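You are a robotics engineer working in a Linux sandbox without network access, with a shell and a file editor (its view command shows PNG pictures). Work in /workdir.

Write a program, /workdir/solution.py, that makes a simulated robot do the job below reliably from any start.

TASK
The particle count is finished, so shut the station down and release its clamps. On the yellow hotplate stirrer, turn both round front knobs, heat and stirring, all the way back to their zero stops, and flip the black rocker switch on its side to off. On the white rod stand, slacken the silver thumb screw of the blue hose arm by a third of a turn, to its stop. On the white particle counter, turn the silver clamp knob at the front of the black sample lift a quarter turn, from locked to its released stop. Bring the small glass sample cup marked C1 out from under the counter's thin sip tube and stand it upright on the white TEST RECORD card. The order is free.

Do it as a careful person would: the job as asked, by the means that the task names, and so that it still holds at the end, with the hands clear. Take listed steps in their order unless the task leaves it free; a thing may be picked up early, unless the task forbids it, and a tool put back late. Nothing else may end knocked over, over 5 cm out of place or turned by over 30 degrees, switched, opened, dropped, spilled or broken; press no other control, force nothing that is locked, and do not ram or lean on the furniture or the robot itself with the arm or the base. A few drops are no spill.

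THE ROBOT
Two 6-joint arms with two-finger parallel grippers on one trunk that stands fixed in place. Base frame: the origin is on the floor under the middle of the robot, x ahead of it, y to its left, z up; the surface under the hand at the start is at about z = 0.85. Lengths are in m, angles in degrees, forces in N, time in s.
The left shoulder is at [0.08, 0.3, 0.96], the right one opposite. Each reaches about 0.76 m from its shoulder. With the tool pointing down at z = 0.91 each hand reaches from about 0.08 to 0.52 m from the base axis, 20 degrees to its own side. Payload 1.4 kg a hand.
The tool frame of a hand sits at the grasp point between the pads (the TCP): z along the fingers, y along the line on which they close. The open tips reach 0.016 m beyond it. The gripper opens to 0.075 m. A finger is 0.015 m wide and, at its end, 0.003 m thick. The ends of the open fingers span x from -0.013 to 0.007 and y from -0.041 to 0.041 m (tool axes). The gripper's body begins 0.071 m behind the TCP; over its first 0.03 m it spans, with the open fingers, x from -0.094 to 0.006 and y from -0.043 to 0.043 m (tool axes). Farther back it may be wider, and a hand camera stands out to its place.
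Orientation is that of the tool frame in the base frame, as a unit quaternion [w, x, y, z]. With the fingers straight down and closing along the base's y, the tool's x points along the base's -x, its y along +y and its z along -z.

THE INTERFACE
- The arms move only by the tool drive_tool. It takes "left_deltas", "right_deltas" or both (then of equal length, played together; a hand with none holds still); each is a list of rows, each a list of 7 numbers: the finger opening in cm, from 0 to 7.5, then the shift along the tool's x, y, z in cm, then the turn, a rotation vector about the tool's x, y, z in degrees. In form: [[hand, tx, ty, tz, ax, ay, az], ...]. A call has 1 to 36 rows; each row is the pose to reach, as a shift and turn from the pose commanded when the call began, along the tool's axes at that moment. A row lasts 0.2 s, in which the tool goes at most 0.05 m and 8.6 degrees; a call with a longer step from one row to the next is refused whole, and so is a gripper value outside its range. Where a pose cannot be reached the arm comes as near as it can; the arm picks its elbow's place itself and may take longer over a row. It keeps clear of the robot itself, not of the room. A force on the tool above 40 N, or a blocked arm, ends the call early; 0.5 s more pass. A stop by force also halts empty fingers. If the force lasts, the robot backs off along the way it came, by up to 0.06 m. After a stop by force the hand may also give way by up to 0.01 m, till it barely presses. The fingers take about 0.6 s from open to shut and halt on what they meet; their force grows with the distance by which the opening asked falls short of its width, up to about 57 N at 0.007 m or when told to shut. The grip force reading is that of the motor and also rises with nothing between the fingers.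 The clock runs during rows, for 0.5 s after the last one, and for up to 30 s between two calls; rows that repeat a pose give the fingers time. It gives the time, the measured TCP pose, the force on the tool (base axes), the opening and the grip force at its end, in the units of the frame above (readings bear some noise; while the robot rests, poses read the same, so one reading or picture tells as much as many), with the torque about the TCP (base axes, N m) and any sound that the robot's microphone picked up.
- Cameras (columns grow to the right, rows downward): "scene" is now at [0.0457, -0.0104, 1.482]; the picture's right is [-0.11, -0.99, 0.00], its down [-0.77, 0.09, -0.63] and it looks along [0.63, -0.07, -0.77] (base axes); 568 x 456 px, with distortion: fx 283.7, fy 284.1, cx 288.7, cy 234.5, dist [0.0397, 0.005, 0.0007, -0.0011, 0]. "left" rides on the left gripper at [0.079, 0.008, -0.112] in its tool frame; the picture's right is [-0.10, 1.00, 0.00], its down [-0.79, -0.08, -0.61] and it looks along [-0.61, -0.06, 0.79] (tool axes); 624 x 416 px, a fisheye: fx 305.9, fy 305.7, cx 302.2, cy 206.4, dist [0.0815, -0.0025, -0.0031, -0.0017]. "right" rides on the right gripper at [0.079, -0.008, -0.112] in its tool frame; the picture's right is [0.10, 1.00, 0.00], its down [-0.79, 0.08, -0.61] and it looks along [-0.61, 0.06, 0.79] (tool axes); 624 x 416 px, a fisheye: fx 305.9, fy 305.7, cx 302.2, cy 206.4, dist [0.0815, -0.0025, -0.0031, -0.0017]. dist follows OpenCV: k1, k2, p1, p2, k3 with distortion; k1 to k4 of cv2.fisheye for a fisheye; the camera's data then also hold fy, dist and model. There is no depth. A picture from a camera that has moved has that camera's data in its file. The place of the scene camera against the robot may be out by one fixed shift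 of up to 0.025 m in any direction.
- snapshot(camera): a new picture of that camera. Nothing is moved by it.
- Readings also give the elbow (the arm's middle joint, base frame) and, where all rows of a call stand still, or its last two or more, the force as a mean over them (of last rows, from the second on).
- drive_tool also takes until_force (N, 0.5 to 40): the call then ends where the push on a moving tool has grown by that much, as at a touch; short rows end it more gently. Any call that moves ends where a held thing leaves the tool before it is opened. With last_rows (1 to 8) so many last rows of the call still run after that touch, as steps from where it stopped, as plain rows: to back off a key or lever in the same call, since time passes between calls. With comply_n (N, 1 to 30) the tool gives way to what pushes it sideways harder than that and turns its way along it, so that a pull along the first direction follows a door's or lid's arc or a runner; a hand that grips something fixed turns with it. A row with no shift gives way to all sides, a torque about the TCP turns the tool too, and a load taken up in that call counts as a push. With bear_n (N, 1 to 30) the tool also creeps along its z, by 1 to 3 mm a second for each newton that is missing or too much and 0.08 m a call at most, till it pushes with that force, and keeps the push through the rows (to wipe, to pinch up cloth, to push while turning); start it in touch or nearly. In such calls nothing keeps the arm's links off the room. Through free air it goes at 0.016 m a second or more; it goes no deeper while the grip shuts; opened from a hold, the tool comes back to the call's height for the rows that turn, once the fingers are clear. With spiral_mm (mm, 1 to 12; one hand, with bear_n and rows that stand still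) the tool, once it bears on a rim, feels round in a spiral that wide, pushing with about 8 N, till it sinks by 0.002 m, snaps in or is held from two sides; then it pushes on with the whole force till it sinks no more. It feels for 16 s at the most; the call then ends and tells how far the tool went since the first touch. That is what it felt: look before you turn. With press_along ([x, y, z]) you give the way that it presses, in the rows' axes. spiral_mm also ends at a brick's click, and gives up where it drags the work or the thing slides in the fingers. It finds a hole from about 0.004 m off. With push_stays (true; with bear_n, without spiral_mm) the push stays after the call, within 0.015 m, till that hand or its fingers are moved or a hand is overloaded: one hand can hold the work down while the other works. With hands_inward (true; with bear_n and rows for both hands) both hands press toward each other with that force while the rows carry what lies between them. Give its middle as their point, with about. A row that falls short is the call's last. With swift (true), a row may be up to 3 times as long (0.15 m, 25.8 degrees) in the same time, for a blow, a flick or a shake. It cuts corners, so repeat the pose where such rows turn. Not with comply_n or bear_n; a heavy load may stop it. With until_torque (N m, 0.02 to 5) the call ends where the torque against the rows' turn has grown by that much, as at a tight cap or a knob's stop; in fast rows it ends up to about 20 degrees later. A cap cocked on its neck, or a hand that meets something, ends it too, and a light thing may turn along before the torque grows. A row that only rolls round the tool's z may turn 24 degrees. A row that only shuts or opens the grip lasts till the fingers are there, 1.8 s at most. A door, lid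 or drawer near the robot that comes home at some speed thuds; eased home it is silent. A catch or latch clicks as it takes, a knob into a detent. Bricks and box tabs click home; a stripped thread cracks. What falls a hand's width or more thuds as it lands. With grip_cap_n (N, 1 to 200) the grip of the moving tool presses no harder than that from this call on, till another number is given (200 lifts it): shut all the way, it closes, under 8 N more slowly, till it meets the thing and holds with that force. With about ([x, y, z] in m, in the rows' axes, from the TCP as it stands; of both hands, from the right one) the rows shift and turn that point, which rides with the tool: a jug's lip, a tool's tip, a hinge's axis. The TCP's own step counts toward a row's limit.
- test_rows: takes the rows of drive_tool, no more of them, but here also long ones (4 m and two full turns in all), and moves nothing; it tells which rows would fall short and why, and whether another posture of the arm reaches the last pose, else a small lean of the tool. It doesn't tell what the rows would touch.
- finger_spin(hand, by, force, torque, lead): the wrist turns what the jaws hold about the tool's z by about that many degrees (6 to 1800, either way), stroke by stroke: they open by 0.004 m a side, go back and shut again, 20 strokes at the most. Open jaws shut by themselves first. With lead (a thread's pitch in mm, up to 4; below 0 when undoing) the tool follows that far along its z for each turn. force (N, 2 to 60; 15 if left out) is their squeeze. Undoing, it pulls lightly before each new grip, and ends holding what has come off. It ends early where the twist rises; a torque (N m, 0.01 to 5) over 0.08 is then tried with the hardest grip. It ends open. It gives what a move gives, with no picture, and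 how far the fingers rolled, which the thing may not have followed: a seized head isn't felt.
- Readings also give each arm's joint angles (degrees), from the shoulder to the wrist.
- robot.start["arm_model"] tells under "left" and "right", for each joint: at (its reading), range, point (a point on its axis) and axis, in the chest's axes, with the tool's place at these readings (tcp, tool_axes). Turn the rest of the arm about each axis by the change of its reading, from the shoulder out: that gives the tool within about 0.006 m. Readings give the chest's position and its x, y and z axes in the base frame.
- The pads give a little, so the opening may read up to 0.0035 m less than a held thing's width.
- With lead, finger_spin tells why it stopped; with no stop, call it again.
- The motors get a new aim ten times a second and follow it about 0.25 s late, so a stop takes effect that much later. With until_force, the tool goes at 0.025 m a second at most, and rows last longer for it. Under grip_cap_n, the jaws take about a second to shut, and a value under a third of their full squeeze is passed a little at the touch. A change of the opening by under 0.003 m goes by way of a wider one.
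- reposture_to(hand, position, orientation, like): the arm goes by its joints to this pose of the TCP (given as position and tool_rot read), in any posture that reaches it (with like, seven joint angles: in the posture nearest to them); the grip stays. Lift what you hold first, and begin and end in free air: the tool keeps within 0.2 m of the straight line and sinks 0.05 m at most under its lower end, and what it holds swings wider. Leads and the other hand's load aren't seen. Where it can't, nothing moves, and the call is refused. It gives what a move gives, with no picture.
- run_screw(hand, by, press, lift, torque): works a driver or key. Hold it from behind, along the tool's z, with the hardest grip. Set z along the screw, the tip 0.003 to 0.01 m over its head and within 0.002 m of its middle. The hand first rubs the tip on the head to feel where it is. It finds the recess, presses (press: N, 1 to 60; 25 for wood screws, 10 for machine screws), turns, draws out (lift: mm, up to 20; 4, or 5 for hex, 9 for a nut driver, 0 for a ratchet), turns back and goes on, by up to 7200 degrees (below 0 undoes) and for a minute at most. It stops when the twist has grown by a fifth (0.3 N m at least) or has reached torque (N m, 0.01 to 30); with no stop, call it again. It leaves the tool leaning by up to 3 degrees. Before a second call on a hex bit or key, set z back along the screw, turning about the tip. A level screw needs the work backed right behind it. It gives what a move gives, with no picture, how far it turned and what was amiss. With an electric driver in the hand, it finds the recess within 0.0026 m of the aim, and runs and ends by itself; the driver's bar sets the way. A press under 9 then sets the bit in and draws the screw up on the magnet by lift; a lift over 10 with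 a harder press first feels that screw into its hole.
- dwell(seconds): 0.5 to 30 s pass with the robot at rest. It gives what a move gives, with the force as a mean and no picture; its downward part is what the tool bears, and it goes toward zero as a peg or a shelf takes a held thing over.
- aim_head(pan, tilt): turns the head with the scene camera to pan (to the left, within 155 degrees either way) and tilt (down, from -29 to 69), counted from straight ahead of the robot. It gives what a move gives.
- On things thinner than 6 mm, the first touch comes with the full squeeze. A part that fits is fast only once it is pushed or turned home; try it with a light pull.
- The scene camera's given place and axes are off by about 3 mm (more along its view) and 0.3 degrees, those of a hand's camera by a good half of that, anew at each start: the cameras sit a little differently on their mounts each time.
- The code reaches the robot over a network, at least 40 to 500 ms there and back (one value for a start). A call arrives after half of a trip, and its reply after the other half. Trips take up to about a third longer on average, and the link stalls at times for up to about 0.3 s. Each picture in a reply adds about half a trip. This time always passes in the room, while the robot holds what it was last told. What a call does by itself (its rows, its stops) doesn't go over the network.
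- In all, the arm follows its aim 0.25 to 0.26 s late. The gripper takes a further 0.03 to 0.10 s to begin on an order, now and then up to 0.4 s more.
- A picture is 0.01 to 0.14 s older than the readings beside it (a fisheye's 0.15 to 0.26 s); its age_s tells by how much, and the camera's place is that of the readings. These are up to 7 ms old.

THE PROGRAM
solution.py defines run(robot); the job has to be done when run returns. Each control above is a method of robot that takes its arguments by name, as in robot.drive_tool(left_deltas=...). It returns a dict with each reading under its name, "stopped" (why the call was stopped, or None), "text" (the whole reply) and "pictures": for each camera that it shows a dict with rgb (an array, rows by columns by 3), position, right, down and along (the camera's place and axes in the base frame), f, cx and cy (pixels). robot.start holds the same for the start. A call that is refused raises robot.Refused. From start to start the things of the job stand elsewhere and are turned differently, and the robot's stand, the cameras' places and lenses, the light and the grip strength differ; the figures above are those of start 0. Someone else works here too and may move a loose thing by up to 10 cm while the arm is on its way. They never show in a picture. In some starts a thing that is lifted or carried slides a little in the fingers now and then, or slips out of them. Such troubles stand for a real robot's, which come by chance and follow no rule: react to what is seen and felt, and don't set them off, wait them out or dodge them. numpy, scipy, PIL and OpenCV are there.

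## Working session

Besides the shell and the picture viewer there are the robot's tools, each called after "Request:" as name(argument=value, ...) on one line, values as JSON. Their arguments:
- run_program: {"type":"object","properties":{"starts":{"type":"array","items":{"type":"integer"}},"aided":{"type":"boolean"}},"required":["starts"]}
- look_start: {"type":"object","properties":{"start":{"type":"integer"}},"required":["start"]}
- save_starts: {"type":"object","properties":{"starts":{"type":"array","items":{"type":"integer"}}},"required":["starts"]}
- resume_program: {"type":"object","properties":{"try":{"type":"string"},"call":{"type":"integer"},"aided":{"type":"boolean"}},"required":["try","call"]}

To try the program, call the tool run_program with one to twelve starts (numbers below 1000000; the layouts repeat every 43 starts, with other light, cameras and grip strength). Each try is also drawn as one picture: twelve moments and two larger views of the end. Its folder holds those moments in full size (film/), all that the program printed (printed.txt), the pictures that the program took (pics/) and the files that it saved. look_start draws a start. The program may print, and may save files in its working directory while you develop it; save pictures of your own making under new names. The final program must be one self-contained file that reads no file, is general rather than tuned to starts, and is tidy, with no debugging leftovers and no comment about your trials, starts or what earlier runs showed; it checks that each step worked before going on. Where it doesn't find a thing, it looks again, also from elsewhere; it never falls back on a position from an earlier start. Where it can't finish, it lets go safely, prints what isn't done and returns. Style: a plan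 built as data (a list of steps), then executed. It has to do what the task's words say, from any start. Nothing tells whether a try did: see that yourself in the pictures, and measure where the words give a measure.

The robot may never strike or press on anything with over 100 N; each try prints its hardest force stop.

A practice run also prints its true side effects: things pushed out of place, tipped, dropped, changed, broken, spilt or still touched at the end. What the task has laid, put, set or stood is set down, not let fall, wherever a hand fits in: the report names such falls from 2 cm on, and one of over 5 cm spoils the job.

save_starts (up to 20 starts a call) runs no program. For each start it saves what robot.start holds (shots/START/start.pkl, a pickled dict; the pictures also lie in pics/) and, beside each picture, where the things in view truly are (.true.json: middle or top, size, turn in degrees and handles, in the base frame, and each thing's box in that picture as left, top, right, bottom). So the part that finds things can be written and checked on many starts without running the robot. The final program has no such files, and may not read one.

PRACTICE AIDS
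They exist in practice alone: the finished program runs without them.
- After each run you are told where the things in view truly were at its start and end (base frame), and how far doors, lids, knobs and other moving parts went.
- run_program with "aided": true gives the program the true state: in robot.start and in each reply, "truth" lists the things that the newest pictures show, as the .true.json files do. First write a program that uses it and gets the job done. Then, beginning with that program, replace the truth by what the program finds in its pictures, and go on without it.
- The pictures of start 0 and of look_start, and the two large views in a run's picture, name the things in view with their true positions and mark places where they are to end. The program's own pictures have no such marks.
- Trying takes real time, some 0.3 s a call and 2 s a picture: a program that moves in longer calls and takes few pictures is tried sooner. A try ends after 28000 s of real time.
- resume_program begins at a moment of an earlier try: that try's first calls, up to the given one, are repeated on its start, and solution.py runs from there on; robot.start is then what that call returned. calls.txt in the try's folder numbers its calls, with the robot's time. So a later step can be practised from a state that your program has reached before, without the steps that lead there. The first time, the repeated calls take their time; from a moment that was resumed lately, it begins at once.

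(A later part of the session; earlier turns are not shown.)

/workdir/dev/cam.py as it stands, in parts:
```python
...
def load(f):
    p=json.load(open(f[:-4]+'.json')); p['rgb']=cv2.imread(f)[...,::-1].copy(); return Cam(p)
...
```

```bash
cd /workdir && cat src/g_cell.py src/h_steps.py src/z_run.py dev/aid_vision.py dev/aid_wrap.py dev/mkaid.sh dev/cam.py
```

```text
# ---------------------------------------------------------------- the robot and what it knows

def levelled(pose, pivot):
    """A measured pose, turned upright about the tool, where the readings are truest."""
    up = pose[:3, 2]
    tilt = turn(unit(np.cross(up, Z)), np.degrees(np.arccos(np.clip(up[2], -1, 1))))
    return shift(pivot) @ tilt @ shift(-pivot) @ pose


class Cell:
    """The robot, its latest readings, and the places of the things found so far."""

    def __init__(self, robot):
        self.robot = robot
        self.reading = robot.start
        self.hands = {side: Hand(self, side) for side in SIDES}
        self.working = None
        self.place = {}
        self.screw_turned = 0.0

    def solids(self, side, places=None, without=()):
        """Everything that an arm has to keep clear of."""
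        things = {**self.place, **(places or {})}
        return [BENCH, TRUNK] + [solid.placed(pose) for name, pose in things.items()
                                 for solid in SOLIDS[name] if solid.name not in without]

    def use(self, side):
        """The hand that is to work next; the other one is parked first."""
        if self.working not in (None, side):
            self.hands[self.working].park()
        self.working = side
        return self.hands[side]

    def picture(self, camera):
        self.reading = self.robot.dwell(seconds=0.5)
        hand = self.hands.get(camera)
        return Picture(self.robot.snapshot(camera=camera)["pictures"][camera], hand)

    def measure(self, hand, name, search, guess=None, picture=None):
        """The pose of a thing as this hand's readings have it, and the picture that shows it."""
        picture = picture or self.picture(hand.side)
        pose = locate(picture, name, self.place[name] if guess is None else guess, search)
        self.place[name] = levelled(pose, hand.pose[:3, 3])
        return pose, picture

    def inspect(self, name, sides=SIDES):
        """Look at a thing with a hand camera, from one place after another until it is made out."""
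        views = [(cost + 10 * (side != self.working), side, T) for side in sides
                 for cost, T in plan_views(self, side, self.place[name], SIGHTS[name])]
        for _, side, T in sorted(views, key=lambda view: view[0])[:4]:
            try:
                hand = self.use(side)
                hand.grip = FULL_OPENING
                hand.travel(T)
                return self.measure(hand, name, WIDE)
            except Trouble as trouble:
                print(f"{trouble}; looking from elsewhere")
        raise Trouble(f"the {name} cannot be made out from close by")


# ---------------------------------------------------------------- turning dials

TURN_STEP, OVERTURN = 15.0, 15.0


def close_in(cell, hand, name, pose, target):
    """From a short way off, measure a thing once more and bring the tool to `target` on it."""
    hand.settle(drawn_back(pose @ target, NEAR), tolerance=0.004)
    pose, _ = cell.measure(hand, name, FINE, pose)
    hand.settle(drawn_back(pose @ target, NEAR * 0.7), tolerance=0.002)
    hand.settle(pose @ target, step=0.008)
    return pose


def let_go(hand, opening):
    """Take the load off the arm, open the fingers and draw straight back."""
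    hand.glide(hand.pose)
    hand.set_fingers(opening)
    hand.aim = hand.pose
    hand.glide(drawn_back(hand.aim, FAR - 0.01))


def lower_until_it_rests(hand, up, step, most):
    """Lower what the hand holds until it stops following; returns how far it went."""
    start = hand.pose[:3, 3]
    for _ in range(int(most / step) + 1):
        before = hand.pose[:3, 3]
        hand.glide(shift(-step * up) @ hand.aim)
        if (before - hand.pose[:3, 3]) @ up < 0.3 * step and hand.lag @ up > 0.006:
            hand.glide(shift((hand.lag @ up) * up) @ hand.aim)
            return (start - hand.pose[:3, 3]) @ up
    raise Trouble("what the hand holds finds no rest")


def turn_once(cell, dial, wanted):
    """Grip a dial and turn it anticlockwise; returns the angle and whether a stop was felt."""
    stroke = plan_stroke(cell, dial, cell.place[dial.device], wanted)
    hand = cell.use(stroke.side)
    hand.grip = opening = dial.width + 2 * FINGER_GAP
    hand.travel(drawn_back(cell.place[dial.device] @ dial.frame @ stroke.grasp, FAR))
    pose, _ = cell.measure(hand, dial.device, MEDIUM)
    first, stroke = stroke, plan_stroke(cell, dial, pose, wanted, [hand.side], like=stroke.grasp)
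    if np.linalg.norm(rotvec(inverse(first.grasp) @ stroke.grasp)) > 12:
        hand.travel(drawn_back(pose @ dial.frame @ stroke.grasp, FAR))
        pose, _ = cell.measure(hand, dial.device, MEDIUM)
    pose = close_in(cell, hand, dial.device, pose, dial.frame @ stroke.grasp)
    hand.squeeze(dial.squeeze)
    if abs(hand.opening - dial.width) > 0.005:
        raise Trouble(f"the fingers missed the {dial.name}")
    up, start = pose[:3, 2], hand.pose[:3, 3]
    turned, lags = 0.0, []
    while turned < stroke.degrees:
        step = min(TURN_STEP, stroke.degrees - turned)
        axis = pose @ dial.frame
        poses = axis @ turn(Z, -step * np.array([1, 2, 3, 3]) / 3) @ inverse(axis) @ hand.aim
        hand.play(poses)
        turned += step
        lags.append(rotvec(hand.pose @ inverse(hand.aim)) @ axis[:3, 2])
        if dial is THUMB_SCREW and hand.lag @ up < -0.009:
            drop = lower_until_it_rests(hand, up, 0.015, 0.15) - 0
            break
    let_go(hand, opening)
    return turned, lags


def zero_knob(cell, dial):
    pose, picture = cell.inspect("hotplate")
    for _ in range(4):
        left = pointer_angle(picture, pose, dial)
        if left < 5:
            return
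        turn_once(cell, dial, left + OVERTURN)
        pose, picture = cell.inspect("hotplate")
    raise Trouble(f"the {dial.name} does not reach zero")


def slacken_screw(cell):
    cell.inspect("stand")
    total = 0
    while total < 135:
        turned, _ = turn_once(cell, THUMB_SCREW, 60 if total < 40 else 135 - total + 5)
        total += turned
        cell.inspect("stand")
    turn_once(cell, THUMB_SCREW, 30)


def release_clamp(cell):
    cell.inspect("counter")
    total = 0
    while total < 100:
        turned, _ = turn_once(cell, CLAMP_KNOB, max(105 - total, 25))
        total += turned
        cell.inspect("counter")


# ---------------------------------------------------------------- the switch

def switch_off(cell):
    side, touch = plan_press(cell, cell.place["hotplate"])
    hand = cell.use(side)
    hand.grip = 0.0
    hand.travel(cell.place["hotplate"] @ shift(SWITCH_STANDOFF) @ touch)
    pose, _ = cell.measure(hand, "hotplate", MEDIUM)
    hand.settle(pose @ shift(-0.02, PRESS_GAP + 0.006, 0.006) @ touch, tolerance=0.004)
    pose, _ = cell.measure(hand, "hotplate", FINE, pose)
    hand.settle(pose @ shift(0, PRESS_GAP, 0) @ touch, step=0.008)
    hand.glide(pose @ shift(0, -PRESS_DEPTH, 0) @ touch, step=0.004)
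    hand.glide(pose @ shift(0, PRESS_GAP + 0.004, 0) @ touch, step=0.008)
    hand.glide(pose @ shift(SWITCH_STANDOFF) @ touch)
    cell.measure(hand, "hotplate", FINE, pose)
    cell.inspect("hotplate")


# ---------------------------------------------------------------- the cup

CUP_SQUEEZE = 14


def haul_cup(cell):
    haul = plan_haul(cell, cell.place["counter"], cell.place["cup"])
    hand = cell.use(haul.side)
    cell.inspect("card", [hand.side])
    hand.grip = haul.opening
    hand.travel(drawn_back(shift(cell.place["cup"][:3, 3] - cell.place["counter"][:3, 3]) @ cell.place["counter"] @ haul.grasp, FAR))
    counter, picture = cell.measure(hand, "counter", MEDIUM)
    cup, _ = cell.measure(hand, "cup", MEDIUM, picture=picture)
    haul = plan_haul(cell, counter, cup, [hand.side], like=haul.grasp)
    hand.grip = haul.opening
    cup = shift(cup[:3, 3] - counter[:3, 3]) @ counter
    cup = close_in(cell, hand, "cup", cup, haul.grasp)
    cell.picture(hand.side)
    hand.squeeze(CUP_SQUEEZE)
    cell.picture(hand.side)
    for pose in haul.way[:-1]:
        hand.settle(pose @ haul.grasp, step=0.012, tolerance=0.002, tries=3)
        if abs(hand.opening - 2 * CUP_RADIUS) > 0.005:
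            raise Trouble("the cup has left the fingers")
    cell.picture("scene")
    cell.picture(hand.side)
    hand.glide(shift(0, 0, 0.003) @ haul.way[-1] @ haul.grasp, step=0.004)
    lower_until_it_rests(hand, Z, 0.004, 0.03)
    let_go(hand, haul.opening)
    cell.place["cup"] = haul.way[-1]
    return haul.on_card


def move_cup(cell):
    for _ in range(3):
        cell.inspect("counter")
        cell.inspect("cup")
        if haul_cup(cell):
            break
    cell.inspect("card")


# ---------------------------------------------------------------- the job

PLAN = [
    ("find the station", survey),
    ("turn the heat knob to zero", zero_knob, HEAT_KNOB),
    ("turn the stirring knob to zero", zero_knob, STIR_KNOB),
    ("switch the hotplate off", switch_off),
    ("slacken the thumb screw", slacken_screw),
    ("stand the cup on the card", move_cup),
    ("release the lift clamp", release_clamp),
]


def run(robot):
    cell = Cell(robot)
    for title, action, *arguments in PLAN:
        try:
            action(cell, *arguments)
        except Trouble as trouble:
            print(f"Not done: {title} ({trouble})")
            hand = cell.hands[cell.working]
            let_go(hand, FULL_OPENING)
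    cell.hands[cell.working].park()
    cell.picture("scene")
    print(" " * 2500)


import pickle, time
WIDE, MEDIUM, FINE = 'wide', 'medium', 'fine'
TRUTH = {}
LOG = []
def absorb(r):
    for t in r.get('truth') or []: TRUTH[t['name']] = t
def true_place(name):
    if name == 'hotplate':
        a, b = np.array(TRUTH['heat knob']['pivot']), np.array(TRUTH['stirring knob']['pivot']); ax = TRUTH['heat knob']['axis']
        return on_bench(*(a + b)[:2] / 2, TRUTH['yaw'] + 2.7)
    if name == 'stand':
        t = TRUTH['arm thumb screw']; return shift(np.array(t['centre']) - SCREW_Z * Z) @ turn(Z, TRUTH['yaw']) @ shift(0.015, 0, 0)
    if name == 'counter': return TRUTH['station'] @ shift(-0.085, -0.386, 0)
    if name == 'cup':
        t = TRUTH['sample cup']; return shift(*t['centre'][:2], t['foot_top_z'][0]) @ turn(Z, TRUTH['yaw'])
    t = TRUTH['test record card']; return on_bench(*t['centre'][:2], t['yaw'])
class Picture:
    def __init__(s, p, hand): s.p = p
def locate(picture, name, guess, search):
    T = true_place(name); LOG.append(dict(kind='locate', name=name, guess=guess, search=search, true=T)); return T
def pointer_angle(picture, pose, dial): return TRUTH[dial.name]['now']
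def survey(cell):
    absorb(cell.robot.start)
    t = TRUTH['arm thumb screw']; TRUTH['yaw'] = np.degrees(np.arctan2(-t['axis'][1], -t['axis'][0])); TRUTH['station'] = on_bench(*t['pivot'][:2], TRUTH['yaw'])
    for hand in cell.hands.values():
        hand.glide(shift(0, 0, 0.08) @ hand.aim, 0.025); hand.park()
    cell.picture('scene')
    for n in SOLIDS: cell.place[n] = true_place(n)
    for n in ('card',):
        t = cell.place[n]; cell.place[n] = t

class Spy:
    def __init__(s, r): s.r = r; s.start = r.start; s.Refused = r.Refused; s.n = 0
    def __getattr__(s, k):
        f = getattr(s.r, k)
        def g(**kw):
            out = f(**kw); s.n += 1; absorb(out)
            e = dict(kind=k, n=s.n, kw=kw, out={a: b for a, b in out.items() if a != 'pictures'}, where=[x.name for x in traceback.extract_stack()[-7:-1]])
            if k == 'snapshot':
                e['opening'] = {sd: s.last[sd + '_opening'] for sd in SIDES}; e['reading'] = s.last
                print('   pic', s.n, kw['camera'], {n[:6]: (t.get('now'), t['centre']) for n, t in TRUTH.items() if n in WATCH and any(u['name'] == n for u in out.get('truth') or [])} if VERBOSE else '')
            else: s.last = e['out']
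            if out.get('stopped'): print('STOPPED', s.n, out['stopped'])
            for l in out.get('text', '').split('\n'):
                if 'sound' in l or 'heard' in l or 'short' in l: print('  !', s.n, l)
            LOG.append(e); return out
        return g
import traceback
VERBOSE = False
WATCH = ['heat knob', 'stirring knob', 'arm thumb screw', 'sample cup', 'lift clamp knob', 'stirrer power switch']
_play = Hand.play
def play(self, poses, **kw):
    w0 = self.way.copy(); a0 = self.aim; p0 = self.pose
    try: _play(self, poses, **kw)
    finally:
        LOG.append(dict(kind='play', side=self.side, w0=w0, w1=self.way.copy(), a0=a0, p0=p0, a1=self.aim, p1=self.pose, where=[x.name for x in traceback.extract_stack()[-6:-1]]))
        w = [x.name for x in traceback.extract_stack()[-4:-1]]
        print('%3d %6.1f %s %-44s lag %s rot %s op %.1f F %s M %s' % (self.cell.robot.n, self.cell.reading['time'], self.side[0], '>'.join(w)[-44:], np.round(1000 * self.lag, 1), np.round(rotvec(inverse(self.aim) @ self.pose), 1), 1000 * self.opening, self.read('wrist_force'), self.read('ft_torque')))
Hand.play = play
_run = run
def run(robot):
    try: _run(Spy(robot))
    finally: pickle.dump(LOG, open('log.pkl', 'wb'))
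cd /workdir; cat src/a_geom.py src/b_arm.py src/c_things.py dev/aid_vision.py src/e_hand.py src/f_plans.py src/g_cell.py src/h_steps.py src/z_run.py dev/aid_wrap.py > solution.py; python -m pyflakes solution.py 2>/dev/null; python -c "import solution"
import numpy as np, cv2, json, sys
sys.path.insert(0,'/workdir/dev')
from lib0 import *
np.set_printoptions(precision=4,suppress=True,linewidth=170)
class Cam:
    def __init__(s,p,T=None):
        s.p=p; s.rgb=p.get('rgb'); s.f=np.array([p['f'],p['fy']]); s.c=np.array([p['cx'],p['cy']]); s.d=np.array(p['dist'],float); s.fish=p['model']=='fisheye'
        R=np.c_[p['right'],p['down'],p['along']]; u,_,v=np.linalg.svd(R)
        s.T=pose(u@v,p['position']) if T is None else T
        s.K=np.array([[s.f[0],0,s.c[0]],[0,s.f[1],s.c[1]],[0,0,1]])
    def proj(s,P,T=None):
        T=s.T if T is None else T
        v=(np.asarray(P,float)-T[:3,3])@T[:3,:3]
        if s.fish:
            r=np.hypot(v[...,0],v[...,1])+1e-12; t=np.arctan2(r,v[...,2]); t2=np.minimum(t,1.5)**2
            k=t*(1+t2*(s.d[0]+t2*(s.d[1]+t2*(s.d[2]+t2*s.d[3]))))/r
            return v[...,:2]*k[...,None]*s.f+s.c
        x=v[...,0]/v[...,2];y=v[...,1]/v[...,2];r2=x*x+y*y;k=1+r2*(s.d[0]+r2*(s.d[1]+r2*s.d[4]))
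        return np.stack([x*k+2*s.d[2]*x*y+s.d[3]*(r2+2*x*x),y*k+s.d[2]*(r2+2*y*y)+2*s.d[3]*x*y],-1)*s.f+s.c
    def ray(s,uv,T=None):
        T=s.T if T is None else T
        uv=np.asarray(uv,float); a=uv.reshape(-1,1,2)
        n=(cv2.fisheye.undistortPoints(a,s.K,s.d) if s.fish else cv2.undistortPoints(a,s.K,s.d)).reshape(-1,2)
        v=np.c_[n,np.ones(len(n))]; v/=np.linalg.norm(v,axis=1)[:,None]
        return (v@T[:3,:3].T).reshape(uv.shape[:-1]+(3,))
def load(f):
    p=json.load(open(f[:-4]+'.json')); p['rgb']=cv2.imread(f)[...,::-1].copy(); return Cam(p)
def zoom(c,u,v,r,k,pts=None,grid=10):
    "crop about (u,v), with pixel grid ticks"
    u0,v0=int(u-r),int(v-r)
    M=np.array([[k,0,-k*u0+(k-1)/2],[0,k,-k*v0+(k-1)/2]],float)
    im=cv2.warpAffine(c.rgb[...,::-1].copy(),M,(int(2*r*k),int(2*r*k)),flags=cv2.INTER_CUBIC)
    if grid:
      for g in range(-(-u0//grid)*grid,u0+2*r,grid):
        x=int(M[0,0]*g+M[0,2]); cv2.line(im,(x,0),(x,6),(0,0,255),1); cv2.putText(im,str(g),(x-10,16),0,0.33,(0,0,255),1)
      for g in range(-(-v0//grid)*grid,v0+2*r,grid):
        y=int(M[1,1]*g+M[1,2]); cv2.line(im,(0,y),(6,y),(0,0,255),1); cv2.putText(im,str(g),(8,y+4),0,0.33,(0,0,255),1)
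    if pts is not None:
        for p in np.reshape(pts,(-1,2)):
            if np.isfinite(p).all() and abs(p).max()<2000: cv2.circle(im,tuple(np.round((M[:,:2]@p+M[:,2])*4).astype(int)),4,(0,0,255),-1,cv2.LINE_AA,2)
    return im
def tile(ims,cols,out):
    h=max(i.shape[0] for i in ims);w=max(i.shape[1] for i in ims); rows=(len(ims)+cols-1)//cols
    M=np.zeros((rows*h,cols*w,3),np.uint8)
    for k,i in enumerate(ims): M[k//cols*h:k//cols*h+i.shape[0],k%cols*w:k%cols*w+i.shape[1]]=i
    cv2.imwrite(out,M)
def crop(c,u0,v0,u1,v1,k,pts=None,grid=20,gamma=1.0,lines=True,col=None):
    M=np.array([[k,0,-k*u0+(k-1)/2],[0,k,-k*v0+(k-1)/2]],float)
    src=(255*(c.rgb[...,::-1]/255.)**gamma).astype(np.uint8)
    im=cv2.warpAffine(src,M,(int((u1-u0)*k),int((v1-v0)*k)),flags=cv2.INTER_CUBIC)
    if grid:
      gx=range(-(-u0//grid)*grid,u1,grid); gy=range(-(-v0//grid)*grid,v1,grid)
      for g in gx:
        x=int(M[0,0]*g+M[0,2]); cv2.putText(im,str(g),(x-10,11),0,0.36,(0,0,255),1)
        if lines:
          for h in gy:
            y=int(M[1,1]*h+M[1,2]); cv2.drawMarker(im,(x,y),(255,0,0),cv2.MARKER_CROSS,5,1)
      for g in gy:
        y=int(M[1,1]*g+M[1,2]); cv2.putText(im,str(g),(1,y+4),0,0.36,(0,0,255),1)
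    if pts is not None:
        for i,p in enumerate(np.reshape(pts,(-1,2))):
            if np.isfinite(p).all() and abs(p).max()<2000: cv2.circle(im,tuple(np.round((M[:,:2]@p+M[:,2])*4).astype(int)),5,(0,0,255) if col is None else tuple(int(x) for x in col[i]),-1,cv2.LINE_AA,2)
    return im
```

```bash
cd /workdir && ls runs runs/008_start0 runs/008_start0/pics | head -80; cat dev/mont.py dev/summ.py; ls shots/0 shots/0/pics; cat shots/0/pics/*scene.true.json | head -c 6000
```

```text
runs:
003_start4
005_start4
006_start4
007_start4
008_start0
009_start1
009_start10
009_start29
009_start34

runs/008_start0:
calls.txt
film
film.png
log.pkl
pics
printed.txt
solution.py

runs/008_start0/pics:
000_left.json
000_left.png
000_right.json
000_right.png
000_scene.json
000_scene.png
007_scene.json
007_scene.png
010_left.json
010_left.png
014_left.json
014_left.png
019_left.json
019_left.png
048_left.json
048_left.png
052_left.json
052_left.png
056_left.json
056_left.png
060_left.json
060_left.png
088_left.json
088_left.png
092_left.json
092_left.png
097_left.json
097_left.png
106_left.json
106_left.png
109_left.json
109_left.png
113_left.json
113_left.png
116_left.json
116_left.png
122_left.json
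122_left.png
136_right.json
136_right.png
140_right.json
140_right.png
143_right.json
143_right.png
147_right.json
147_right.png
151_right.json
151_right.png
157_right.json
157_right.png
160_right.json
160_right.png
172_scene.json
172_scene.png
174_right.json
174_right.png
186_right.json
186_right.png
190_right.json
import sys,cv2,numpy as np
def mont(files,out,cols=3,scale=1.0,crop=None):
    ims=[]
    for f in files:
        im=cv2.imread(f)
        if crop: im=im[crop[1]:crop[3],crop[0]:crop[2]]
        im=cv2.resize(im,None,fx=scale,fy=scale,interpolation=cv2.INTER_CUBIC)
        cv2.putText(im,f[-32:],(3,12),0,0.4,(0,0,255),1)
        ims.append(im)
    h=max(i.shape[0] for i in ims);w=max(i.shape[1] for i in ims)
    rows=(len(ims)+cols-1)//cols
    M=np.zeros((rows*h,cols*w,3),np.uint8)
    for k,i in enumerate(ims):
        M[k//cols*h:k//cols*h+i.shape[0],k%cols*w:k%cols*w+i.shape[1]]=i
    cv2.imwrite(out,M)
if __name__=='__main__':
    a=sys.argv
    crop=None
    if ',' in a[4]: crop=[int(x) for x in a[4].split(',')]; files=a[5:]
    else: files=a[4:]
    mont(files,a[1],int(a[2]),float(a[3]),crop)
import json,pickle,glob,sys
import numpy as np
def truth(s):
    T={}
    for c in ['scene','left','right']:
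        for t in json.load(open(f'shots/{s}/pics/000_{c}.true.json'))['things']:
            T.setdefault(t['name'],t)
    return T
if __name__=='__main__':
  for s in list(range(33,45))+[51,72]:
    d=pickle.load(open(f'shots/{s}/start.pkl','rb'))
    T=truth(s)
    a=T['arm thumb screw']['axis']; yaw=np.degrees(np.arctan2(-a[1],-a[0]))
    o=np.array(T['arm thumb screw']['pivot'][:2]); c,sn=np.cos(np.radians(yaw)),np.sin(np.radians(yaw))
    R=np.array([[c,-sn],[sn,c]])
    f=lambda n:(np.round(R.T@(np.array(T[n]['centre'][:2])-o),3) if n in T else None)
    print(s,'yaw %.0f'%yaw,o,'heat',f('heat knob'),T['heat knob']['now'],T['stirring knob']['now'],'cup',f('sample cup'),'card',f('test record card'),T.get('test record card',{}).get('yaw'),'lift',f('sample lift'),np.round(d['left_position'],2),np.round(d['right_position'],2))
shots/0:
pics
start.pkl

shots/0/pics:
000_left.json
000_left.png
000_left.true.json
000_right.json
000_right.png
000_right.true.json
000_scene.json
000_scene.png
000_scene.true.json
{"time_s": 0.0, "things": [{"name": "heat knob", "centre": [0.548, 0.191, 0.901], "handles": [[0.547, 0.191, 0.902]], "moves": "turns", "axis": [0.46, 0.02, -0.89], "pivot": [0.551, 0.192, 0.893], "now": 120.0, "shut_open": [0.0, 270.0], "box": [184, 232, 199, 245]}, {"name": "stirring knob", "centre": [0.551, 0.107, 0.901], "handles": [[0.551, 0.107, 0.902]], "moves": "turns", "axis": [0.46, 0.02, -0.89], "pivot": [0.555, 0.108, 0.893], "now": 135.0, "shut_open": [0.0, 270.0], "box": [217, 228, 230, 242]}, {"name": "arm thumb screw", "centre": [0.655, -0.008, 1.152], "handles": [[0.654, -0.008, 1.152]], "moves": "turns", "axis": [-1.0, 0.0, 0.0], "pivot": [0.67, -0.008, 1.152], "now": 0.0, "shut_open": [0.0, 120.0], "box": [250, 120, 262, 131]}, {"name": "sample cup",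 "centre": [0.573, -0.287, 0.892], "size": [0.057, 0.056, 0.036], "yaw": -170.0, "tilt": 0, "foot_top_z": [0.874, 0.91], "box": [352, 209, 374, 230]}, {"name": "test record card", "centre": [0.43, -0.197, 0.851], "size": [0.127, 0.076, 0.002], "yaw": 148.0, "tilt": 0, "foot_top_z": [0.85, 0.852], "box": [318, 250, 361, 298]}, {"name": "sample lift", "centre": [0.584, -0.352, 0.884], "handles": [[0.593, -0.394, 0.908]], "moves": "slides", "axis": [0.0, 0.0, 1.0], "now": -0.0, "shut_open": [0.0, 0.035], "box": [342, 210, 389, 236]}, {"name": "control key", "centre": [0.513, -0.542, 0.873], "handles": [[0.513, -0.542, 0.875]], "moves": "slides", "axis": [0.1, 0.01, -0.99], "now": -0.0, "shut_open": [0.0, 0.003], "box": [449, 230, 460, 237]}, {"name": "shift key", "centre": [0.533, -0.549, 0.874], "handles": [[0.533, -0.549, 0.877]], "moves": "slides", "axis": [0.1, 0.01, -0.99], "now": -0.0, "shut_open": [0.0, 0.003], "box": [446, 226, 455, 231]}, {"name": "caps lock key", "centre": [0.551, -0.541, 0.876], "handles": [[0.551, -0.541, 0.879]], "moves": "slides", "axis": [0.1, 0.01, -0.99], "now": -0.0, "shut_open": [0.0, 0.003]}, {"name": "function key", "centre": [0.516, -0.563, 0.873], "handles": [[0.515, -0.563, 0.875]], "moves": "slides", "axis": [0.1, 0.01, -0.99], "now": -0.0, "shut_open": [0.0, 0.003]}, {"name": "tab key", "centre": [0.57, -0.537, 0.878], "handles": [[0.569, -0.537, 0.881]], "moves": "slides", "axis": [0.1, 0.01, -0.99], "now": -0.0, "shut_open": [0.0, 0.003]}, {"name": "grave key", "centre": [0.588, -0.53, 0.88], "handles": [[0.587, -0.53, 0.883]], "moves": "slides", "axis": [0.1, 0.01, -0.99], "now": -0.0, "shut_open": [0.0, 0.003]}, {"name": "system key", "centre": [0.518, -0.582, 0.873], "handles": [[0.518, -0.582, 0.875]], "moves": "slides", "axis":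 [0.1, 0.01, -0.99], "now": -0.0, "shut_open": [0.0, 0.003]}, {"name": "escape key", "centre": [0.605, -0.527, 0.882], "handles": [[0.605, -0.527, 0.885]], "moves": "slides", "axis": [0.1, 0.01, -0.99], "now": -0.0, "shut_open": [0.0, 0.003]}, {"name": "letter a key", "centre": [0.554, -0.567, 0.876], "handles": [[0.554, -0.567, 0.879]], "moves": "slides", "axis": [0.1, 0.01, -0.99], "now": -0.0, "shut_open": [0.0, 0.003]}, {"name": "letter z key", "centre": [0.537, -0.579, 0.874], "handles": [[0.537, -0.579, 0.877]], "moves": "slides", "axis": [0.1, 0.01, -0.99], "now": -0.0, "shut_open": [0.0, 0.003]}]}
```

```bash
cd /workdir && cat dev/lib0.py dev/e2.py dev/e3.py dev/t6.py dev/t7.py dev/ba.py
```

```text
import numpy as np, cv2, pickle
from scipy.spatial.transform import Rotation as Rot

def rot(axis, deg):
    a=np.asarray(axis,float); return Rot.from_rotvec(a/np.linalg.norm(a)*np.radians(deg)).as_matrix()
def pose(R,p):
    T=np.eye(4); T[:3,:3]=R; T[:3,3]=p; return T
def inv(T):
    return pose(T[:3,:3].T,-T[:3,:3].T@T[:3,3])
def unit(v):
    v=np.asarray(v,float); return v/np.linalg.norm(v)
def rv(R): return np.degrees(Rot.from_matrix(R).as_rotvec())
def readpose(r,side):
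    w,x,y,z=r[side+'_tool_rot']; return pose(Rot.from_quat([x,y,z,w]).as_matrix(),r[side+'_position'])
X,Y,Z=np.eye(3)
L1,L2,L3,L4,OFF,BEND=0.264,0.2522,0.074,0.1657,0.044,13.76
LO=np.array([-148,-88,2,-88,-88,-118.]);HI=np.array([148,118,175,88,88,118.])
def base(side): return np.array([0.06,0.3 if side=='left' else -0.3,0.96])
def fk(side,q,pts=False):
    R1=rot(Z,q[0]); s=base(side)+R1@[0.02,0,0]
    e=s+R1@rot(Y,q[1])@Z*L1
    w4=e+R1@rot(Y,q[1]+q[2]-BEND)@Z*L2
    R4=R1@rot(Y,q[1]+q[2]+q[3])
    w=w4+R4@Z*L3
    R=R4@rot(X,q[4])@rot(Z,q[5])
    T=pose(R,w+R@[OFF,0,L4])
    return (T,[s,e,w4,w]) if pts else T
def ik(side,T):
    R=T[:3,:3]; w=T[:3,3]-R@[OFF,0,L4]-base(side)
    q1=np.degrees(np.arctan2(w[1],w[0])); R1=rot(Z,q1); Rl=R1.T@R; z=Rl[:,2]
    q5=np.degrees(np.arcsin(-z[1])); p=np.degrees(np.arctan2(z[0],z[2]))
    if p<-60: p+=360
    M=(rot(Y,p)@rot(X,q5)).T@Rl; q6=np.degrees(np.arctan2(M[1,0],M[0,0]))
    r=np.hypot(w[0],w[1])-0.02-L3*np.sin(np.radians(p)); h=w[2]-L3*np.cos(np.radians(p))
    d=np.hypot(r,h)
    if d>L1+L2: return None
    b=np.degrees(np.arccos((d*d-L1*L1-L2*L2)/(2*L1*L2)))
    q2=np.degrees(np.arctan2(r,h)-np.arccos((d*d+L1*L1-L2*L2)/(2*L1*d)))
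    q3=b+BEND
    return np.array([q1,q2,q3,p-q2-q3,q5,q6])
def okq(q,m=2): return q is not None and (q>LO+m).all() and (q<HI-m).all()
def readq(r,side):
    j=np.array(r[side+'_joint angles'])[[0,1,3,4,5,6]]; j[4]-=90
    if side=='left': j[[0,4,5]]*=-1
    return j
def aim(pitch,yaw,roll):
    "pitch down from level, yaw to the left, roll about tool z"
    return rot(Z,yaw)@rot(Y,90+pitch)@rot(Z,roll)
CAMP={'left':np.array([0.079,0.008,-0.112]),'right':np.array([0.079,-0.008,-0.112])}
CAMA={'left':unit([-0.61,-0.06,0.79]),'right':unit([-0.61,0.06,0.79])}
def viewpose(side,target,dist,R,up=0):
    a=rot(Y,up)@CAMA[side]
    return pose(R,np.asarray(target)-R@(CAMP[side]+a*dist))
class Bot:
    def __init__(s,robot):
        s.r=robot; s.last=robot.start; s.cmd={k:readpose(robot.start,k) for k in('left','right')}; s.grip={'left':7.5,'right':7.5}; s.log=[]
    def rows(s,side,Ts,grip=None,**kw):
        if grip is not None: s.grip[side]=grip
        for i in range(0,len(Ts),36):
            I=inv(s.cmd[side]); rows=[]
            for T in Ts[i:i+36]:
                D=I@T; rows.append([s.grip[side]]+[float(x) for x in D[:3,3]*100]+[float(x) for x in rv(D[:3,:3])])
            s.last=s.r.drive_tool(**{side+'_deltas':rows},**kw); s.cmd[side]=Ts[i:i+36][-1]
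            s.log.append((side,s.cmd[side],{k:v for k,v in s.last.items() if k!='pictures'}))
            if s.last['stopped']: print('STOPPED',s.last['stopped']); print(s.last['text']); break
        return s.last
    def line(s,side,T,step=0.03,ang=6,hold=1,**kw):
        A=s.cmd[side]; v=rv(A[:3,:3].T@T[:3,:3]); n=int(max(np.linalg.norm(T[:3,3]-A[:3,3])/step,np.linalg.norm(v)/ang))+1
        Ts=[pose(A[:3,:3]@Rot.from_rotvec(np.radians(v)*t).as_matrix(),A[:3,3]*(1-t)+T[:3,3]*t) for t in np.arange(1,n+1)/n]
        return s.rows(side,Ts+[T]*hold,**kw)
    def joint(s,side,T,hold=1,**kw):
        a=ik(side,s.cmd[side]); b=ik(side,T); n=1
        while True:
            Ts=[fk(side,a+(b-a)*t) for t in np.arange(0,n+1)/n]
            if all(np.linalg.norm(p[:3,3]-q[:3,3])<0.04 and np.linalg.norm(rv(p[:3,:3].T@q[:3,:3]))<8 for p,q in zip(Ts,Ts[1:])): break
            n+=1
        return s.rows(side,Ts[1:]+[T]*hold,**kw)
    def report(s,side,tag=''):
        M=readpose(s.last,side); C=s.cmd[side]
        print(tag,'t=%.1f'%s.last['time'],side,'dp',np.round((M[:3,3]-C[:3,3])*1000,1),'dR',np.round(rv(M[:3,:3]@C[:3,:3].T),1),'dq',np.round(readq(s.last,side)-ik(side,C),2),'F',s.last[side+'_wrist_force'],'M',s.last[side+'_ft_torque'],'op',s.last[side+'_opening'],s.last[side+'_grasp_force'])
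O=np.array([0.62,0.092,0])
SW=O+[0.005,0.267,0.902];HK=O+[-0.122,0.199,0.901];SK=O+[-0.119,0.115,0.901];TS=O+[-0.015,0,1.152];CK=O+[-0.127,-0.386,0.902];CUP=O+[-0.09,-0.309,0.9]
V=[('left',TS,0.2,25,-25,-90),('left',TS,0.2,30,-20,0),('left',TS,0.2,15,-25,80),('left',TS,0.19,0,0,0),('left',TS,0.2,0,10,-80),('left',CUP+[0,0,0.04],0.36,45,-50,0),
('right',TS,0.2,25,25,80),('right',TS,0.22,22,40,0),
('right',CUP+[0,0,0.08],0.3,30,10,0),('right',CK,0.22,35,0,70),('right',CK,0.23,45,-30,0),('right',CK,0.19,40,0,0),('right',CK,0.22,45,45,0)]
def run(robot):
    b=Bot(robot)
    home={}
    for side in('left','right'):
        T=b.cmd[side].copy(); T[2,3]+=0.1; r=b.line(side,T); home[side]=T
    tr=[]
    for i,(side,t,d,p,y,ro) in enumerate(V):
        if i==6: b.joint('left',home['left'])
        T=viewpose(side,t,d,aim(p,y,ro),10)
        M=T.copy(); M[:3,3]-=0.07*T[:3,2]
        b.joint(side,M); b.line(side,T,hold=2); b.report(side,str(i))
        r=robot.snapshot(camera=side); tr.append(r)
        b.line(side,M)
    b.joint('right',pose(aim(50,20,0),[0.36,-0.2,1.05]))
    b.joint('left',pose(aim(20,-60,-70),[0.33,0.14,1.12]))
    robot.aim_head(pan=-25,tilt=50)
    for R,g in [(aim(60,20,0),7.5),(aim(60,20,0),0),(aim(60,20,90),7.5),(aim(60,20,-90),3)]:
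        b.joint('right',pose(R,[0.36,-0.14,1.02]),grip=g,hold=4); b.report('right')
        robot.snapshot(camera='left'); robot.snapshot(camera='scene');robot.snapshot(camera='right')
    pickle.dump((b.log,tr),open('log.pkl','wb'))
O=np.array([0.62,0.092,0])
def tru(b,n):
    return [t for t in b.last['truth'] if t['name']==n]
def now(robot,side,n):
    r=robot.snapshot(camera=side); return [(t.get('now'),t['centre']) for t in r['truth'] if t['name']==n]
def settle(b,side,T,n=2):
    b.line(side,T,step=0.015,hold=2)
    for i in range(n):
        M=readpose(b.last,side); C=b.cmd[side].copy(); C[:3,3]+=(T[:3,3]-M[:3,3])*0.8
        b.rows(side,[C,C]); print('   settle',np.round((readpose(b.last,side)[:3,3]-T[:3,3])*1000,1))
def about(p,a,deg): R=rot(a,deg); return pose(R,p-R@p)
def back(T,d): M=T.copy(); M[:3,3]-=d*T[:3,2]; return M
def turn(b,robot,side,name,T,p,a,total,op):
    b.joint(side,back(T,0.08),grip=op); b.line(side,back(T,0.03),hold=2); robot.snapshot(camera=side); settle(b,side,T); robot.snapshot(camera=side)
    C=b.cmd[side]; b.rows(side,[C]*4,grip=0,grip_cap_n=20); b.report(side,name+' grip')
    for k in range(0,total,20):
        b.rows(side,[about(p,a,-(k+j))@C for j in(5,10,15,20)]); b.report(side,'%d'%(k+20)); print('      ',now(robot,side,name),[l for l in b.last['text'].split('\n') if 'sound' in l or 'hear' in l])
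    C=b.cmd[side]; b.rows(side,[C]*3,grip=op); b.line(side,back(C,0.08),hold=2); print(now(robot,side,name))
def run(robot):
    b=Bot(robot)
    home={}
    for side in('left','right'):
        T=b.cmd[side].copy(); T[2,3]+=0.1; r=b.line(side,T); home[side]=T
    ax=unit([0.46,0.022,-0.89])
    p=O+[-0.119,0.2,0.893]; turn(b,robot,'left','heat knob',pose(aim(62.7,2.7,70),p-ax*0.02),p,ax,140,5.5)
    p=O+[0,0,1.152]; b.joint('left',pose(aim(20,0,0),[0.42,0.2,1.13])); turn(b,robot,'left','arm thumb screw',pose(aim(0,0,70),p-X*0.021),p,X,140,4.5)
    b.joint('left',pose(aim(20,0,0),[0.42,0.25,1.13]))
    p=O+[-0.129,-0.386,0.902]; turn(b,robot,'right','lift clamp knob',about(p,X,70)@pose(aim(20,0,0),p-X*0.008),p,X,0,5.8) if 0 else None
    # the switch
    H=pose(rot(Z,2.7),[0.503,0.249,0.85]); f=lambda *p:H[:3,:3]@p+H[:3,3]
    R=aim(40,-25,0)
    b.joint('left',pose(R,f(0.06,0.17,0.13)),grip=0)
    for x in(0.133,0.121):
        tip=lambda *p:pose(R,f(*p)-R[:,2]*0.014)
        b.line('left',tip(x-0.03,0.14,0.07),hold=2); robot.snapshot(camera='left'); settle(b,'left',tip(x,0.12,0.052)); robot.snapshot(camera='left')
        C=b.cmd['left'].copy()
        for k in range(6):
            C[:3,3]-=H[:3,1]*0.004; b.rows('left',[C.copy()]*2); b.report('left','sw%d'%k);  print('      ',now(robot,'left','stirrer power switch'),[l for l in b.last['text'].split('\n') if 'sound' in l or 'hear' in l or 'click' in l])
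    b.line('left',pose(R,f(0.06,0.17,0.13)),hold=2); robot.snapshot(camera='left')
    b.joint('left',pose(aim(60,0,0),f(-0.06,0.04,0.12)),hold=2,grip=7.5); robot.snapshot(camera='left')
    b.joint('left',pose(aim(35,-75,0),[0.3,0.09,1.13]))
    b.joint('right',pose(aim(70,20,0),[0.36,-0.2,1.05]))
    for R,g in [(aim(80,20,0),7.5),(aim(80,20,90),7.5),(aim(80,20,-90),0)]:
        b.joint('right',pose(R,[0.34,-0.08,0.97]),grip=g,hold=4)
        robot.snapshot(camera='left')
    pickle.dump(b.log,open('log.pkl','wb'))
from ba import *
d='runs/006_start4/pics/'
L=[('006_left',220,100),('011_left',250,125),('016_left',280,90),('021_left',245,105),('026_left',230,80),('038_right',275,115),('043_right',245,110),('../../005_start4/pics/046_left',220,105)]
cams={i+1:load(d+l[0]+'.png') for i,l in enumerate(L)}
def cv(k,x,y): i=k-1; return (L[i][1]+(x-i%4*400-1.5)/4,L[i][2]+(y-i//4*400-1.5)/4)
o=dict(sc={1:(241,216),2:(594,178),3:(955,287),4:(1442,248),5:(238,738),6:(562,562),7:(1090,617),8:(1447,638)},
tr={1:(85,72),2:(490,270),3:(1062,320),4:(1278,288),5:(90,540),6:(585,765),7:(878,680),8:(1268,528)},
br={1:(205,38),2:(484,150),4:(1252,165),5:(225,500),6:(468,703),7:(883,553),8:(1372,452)},
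tl={1:(152,312),2:(714,264),3:(1085,165),6:(700,537),8:(1405,718)},bl={2:(700,125),3:(935,150),4:(1515,138)},
rbl={3:(962,60),4:(1500,88)},rbr={5:(230,448),7:(822,533)},rtr={5:(93,487),7:(818,665)})
obs={n:{k:np.array(cv(k,*p)) for k,p in v.items()} for n,v in o.items()}
obs['noz']={2:(520.06,188.6),4:(486.4,148.2),5:(313.7,244.6)}
obs['foot']={1:(482.7,78.7),3:(82.7,104),6:(90.7,66.7),5:(609,44)}
F=pose(np.eye(3),[0.62,0.092,0.85])
Ts,P=ba(cams,obs,{},F,lambda P:[P['sc'][1],P['sc'][2]-0.302,P['foot'][0]-0.012,P['foot'][1]+0.02,(P['tr'][0]+P['rtr'][0])/2-0.012,P['tr'][2]-P['tl'][2],P['tr'][0]-P['tl'][0],P['tr'][0]-P['br'][0]])
pickle.dump({L[k-1][0]:T for k,T in Ts.items()},open('dev/st_T.pkl','wb'))
from ba import *
d='runs/005_start4/pics/';e='runs/006_start4/pics/'
L=[(d+'056_right',140,50),(d+'061_right',150,30),(e+'058_right',250,70),(e+'068_right',180,70)]
cams={i+1:load(l[0]+'.png') for i,l in enumerate(L)}
def cv(k,x,y): i=k-1; return (L[i][1]+(x-i%2*900-1)/3,L[i][2]+(y-i//2*600-1)/3)
o=dict(L0={1:(148,111),2:(1140,96),3:(160,733),4:(1280,778)},L1={1:(231,155),2:(1247,165),3:(243,768),4:(1350,848)},L2={1:(205,252),2:(1228,258),3:(232,862),4:(1340,935)},L3={1:(88,268),2:(1095,228),3:(138,885),4:(1280,930)},L4={1:(52,200),2:(1050,150),3:(100,825),4:(1215,828)},
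rim={1:(509,345),2:(1386,408),3:(521,886),4:(1346,980)},bot={1:(520,219),2:(1394,297),3:(523,759)},circ={1:(818,190),2:(1651,326),3:(796,700)},tip={4:(1388,1012),1:(597,388),3:(606,915)},syr={1:(633,543),3:(697,1040)},bend={1:(597,550),3:(612,1055)})
obs={n:{k:np.array(cv(k,*p)) for k,p in v.items()} for n,v in o.items()}
F=pose(np.eye(3),[0.62,0.092,0.85])
def ex(P):
    c=np.mean([P['L%d'%i] for i in range(5)],0)
    return [c[1]+0.386,c[2]-0.052,P['circ'][2]-0.024]+[P['L%d'%i][0]-c[0] for i in range(5)]+list(P['rim']-[-0.09,-0.309,0.059])+list(P['bot']-[-0.09,-0.309,0.026])
Ts,P=ba(cams,obs,{},F,ex)
pickle.dump({L[k-1][0]:T for k,T in Ts.items()},open('dev/ct_T.pkl','wb'))
def plan(c,T,o,a,b,n=(500,400),px=0.0005):
    i,j=np.meshgrid(np.arange(n[0]),np.arange(n[1])); Q=np.array(o)+i[...,None]*px*np.array(a)+j[...,None]*px*np.array(b)
    uv=c.proj(Q+F[:3,3],T).astype(np.float32); src=(255*(c.rgb[...,::-1]/255.)**.6).astype(np.uint8)
    im=cv2.remap(src,uv[...,0],uv[...,1],cv2.INTER_CUBIC); im[::40,::4]=(0,0,255); im[::4,::40]=(0,0,255); return im
tile([plan(cams[k],Ts[k],[0.0,-0.2,0.024],[0,-1,0],[-1,0,0]) for k in(1,2,3)]+[plan(cams[k],Ts[k],[P['L0'][0],-0.386+.025,0.052+.025],[0,-1,0],[0,0,-1],(400,400),0.000125) for k in(1,2,3)],3,'view/a.png')
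from cam import *
from scipy.optimize import least_squares
def twist(x): return pose(Rot.from_rotvec(x[:3]).as_matrix(),x[3:6])
def ba(cams,obs,anchors,F,extra=None,sa=0.0007):
    "obs: name -> {cam: uv}; F: frame of the results"
    names=list(obs); ck=list(cams); P0=[]
    for n in names:
        if n in anchors: P0.append(anchors[n]); continue
        A=np.zeros((3,3));b=np.zeros(3)
        for k,uv in obs[n].items():
            d=cams[k].ray(uv); M=np.eye(3)-np.outer(d,d); A+=M; b+=M@cams[k].T[:3,3]
        P0.append((inv(F)@np.r_[np.linalg.solve(A,b),1])[:3])
    def unpack(x): return {k:cams[k].T@twist(x[6*i:6*i+6]) for i,k in enumerate(ck)},dict(zip(names,x[6*len(ck):].reshape(-1,3)))
    def res(x):
        Ts,P=unpack(x); r=[]
        for n in names:
            for k,uv in obs[n].items(): r+=list(cams[k].proj(F[:3,:3]@P[n]+F[:3,3],Ts[k])-uv)
            if n in anchors: r+=list((P[n]-anchors[n])/sa)
        for i in range(len(ck)): r+=list(x[6*i:6*i+3]/0.06)+list(x[6*i+3:6*i+6]/0.01)
        if extra: r+=list(np.array(extra(P))/0.0005)
        return np.array(r)
    s=least_squares(res,np.r_[np.zeros(6*len(ck)),np.ravel(P0)],loss='soft_l1',x_scale=0.01)
    Ts,P=unpack(s.x)
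    for n in names: print('%-8s'%n,(P[n]*1000).round(1),[round(float(np.linalg.norm(cams[k].proj(F[:3,:3]@P[n]+F[:3,3],Ts[k])-uv)),1) for k,uv in obs[n].items()])
    for k in ck: print(k,'dR(base)',rv(Ts[k][:3,:3]@cams[k].T[:3,:3].T).round(1),'dcam',((Ts[k]-cams[k].T)[:3,3]*1000).round(1))
    return Ts,P
```

```bash
cd /workdir && cat > dev/ds.py <<'E'
import sys,glob,pickle,json,os
sys.path.insert(0,'/workdir/dev')
import numpy as np, cv2
def items(run):
    "snapshots of a run with the locate calls that followed"
    L=pickle.load(open(run+'/log.pkl','rb'))
    fs=sorted(f for f in glob.glob(run+'/pics/*.png') if not os.path.basename(f).startswith('000'))
    out=[];k=0
    for e in L:
        if e['kind']=='snapshot':
            out.append(dict(file=fs[k],e=e,loc=[],camera=e['kw']['camera'])); k+=1
        elif e['kind']=='locate' and out: out[-1]['loc'].append(e)
    return out
if __name__=='__main__':
    for r in sys.argv[1:]:
        for it in items(r):
            print(it['file'],it['e']['n'],it['camera'],it['e']['where'][-4:],[(l['name'],l['search']) for l in it['loc']])
E
python dev/ds.py runs/008_start0 | cut -c1-170; python dev/mont.py view/a.png 3 1.0 $(ls runs/008_start0/pics/0[01]*_left.png runs/008_start0/pics/007_scene.png runs/008_start0/pics/0[89]*png runs/008_start0/pics/1[01]*png | grep -v 000_ | head -12)
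```

```text
runs/008_start0/pics/007_scene.png 6 scene ['run', 'run', 'survey', 'picture'] []
runs/008_start0/pics/010_left.png 9 left ['zero_knob', 'inspect', 'measure', 'picture'] [('hotplate', 'wide')]
runs/008_start0/pics/014_left.png 12 left ['zero_knob', 'turn_once', 'measure', 'picture'] [('hotplate', 'medium')]
runs/008_start0/pics/019_left.png 16 left ['turn_once', 'close_in', 'measure', 'picture'] [('hotplate', 'fine')]
runs/008_start0/pics/048_left.png 40 left ['zero_knob', 'inspect', 'measure', 'picture'] [('hotplate', 'wide')]
runs/008_start0/pics/052_left.png 43 left ['zero_knob', 'inspect', 'measure', 'picture'] [('hotplate', 'wide')]
runs/008_start0/pics/056_left.png 46 left ['zero_knob', 'turn_once', 'measure', 'picture'] [('hotplate', 'medium')]
runs/008_start0/pics/060_left.png 50 left ['turn_once', 'close_in', 'measure', 'picture'] [('hotplate', 'fine')]
runs/008_start0/pics/088_left.png 72 left ['zero_knob', 'inspect', 'measure', 'picture'] [('hotplate', 'wide')]
runs/008_start0/pics/092_left.png 75 left ['run', 'switch_off', 'measure', 'picture'] [('hotplate', 'medium')]
runs/008_start0/pics/097_left.png 80 left ['run', 'switch_off', 'measure', 'picture'] [('hotplate', 'fine')]
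runs/008_start0/pics/106_left.png 87 left ['run', 'switch_off', 'measure', 'picture'] [('hotplate', 'fine')]
runs/008_start0/pics/109_left.png 90 left ['switch_off', 'inspect', 'measure', 'picture'] [('hotplate', 'wide')]
runs/008_start0/pics/113_left.png 93 left ['slacken_screw', 'inspect', 'measure', 'picture'] [('stand', 'wide')]
runs/008_start0/pics/116_left.png 96 left ['slacken_screw', 'turn_once', 'measure', 'picture'] [('stand', 'medium')]
runs/008_start0/pics/122_left.png 101 left ['turn_once', 'close_in', 'measure', 'picture'] [('stand', 'fine')]
runs/008_start0/pics/136_right.png 113 right ['move_cup', 'inspect', 'measure', 'picture'] [('counter', 'wide')]
runs/008_start0/pics/140_right.png 116 right ['move_cup', 'inspect', 'measure', 'picture'] [('cup', 'wide')]
runs/008_start0/pics/143_right.png 119 right ['haul_cup', 'inspect', 'measure', 'picture'] [('card', 'wide')]
runs/008_start0/pics/147_right.png 122 right ['move_cup', 'haul_cup', 'measure', 'picture'] [('counter', 'medium'), ('cup', 'medium')]
runs/008_start0/pics/151_right.png 126 right ['haul_cup', 'close_in', 'measure', 'picture'] [('cup', 'fine')]
runs/008_start0/pics/157_right.png 131 right ['run', 'move_cup', 'haul_cup', 'picture'] []
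runs/008_start0/pics/160_right.png 134 right ['run', 'move_cup', 'haul_cup', 'picture'] []
runs/008_start0/pics/172_scene.png 145 scene ['run', 'move_cup', 'haul_cup', 'picture'] []
runs/008_start0/pics/174_right.png 147 right ['run', 'move_cup', 'haul_cup', 'picture'] []
runs/008_start0/pics/186_right.png 158 right ['move_cup', 'inspect', 'measure', 'picture'] [('card', 'wide')]
runs/008_start0/pics/190_right.png 161 right ['release_clamp', 'inspect', 'measure', 'picture'] [('counter', 'wide')]
runs/008_start0/pics/193_right.png 164 right ['release_clamp', 'turn_once', 'measure', 'picture'] [('counter', 'medium')]
runs/008_start0/pics/196_right.png 167 right ['turn_once', 'close_in', 'measure', 'picture'] [('counter', 'fine')]
runs/008_start0/pics/214_right.png 183 right ['release_clamp', 'inspect', 'measure', 'picture'] [('counter', 'wide')]
runs/008_start0/pics/217_scene.png 186 scene ['<module>', 'run', 'run', 'picture'] []
```

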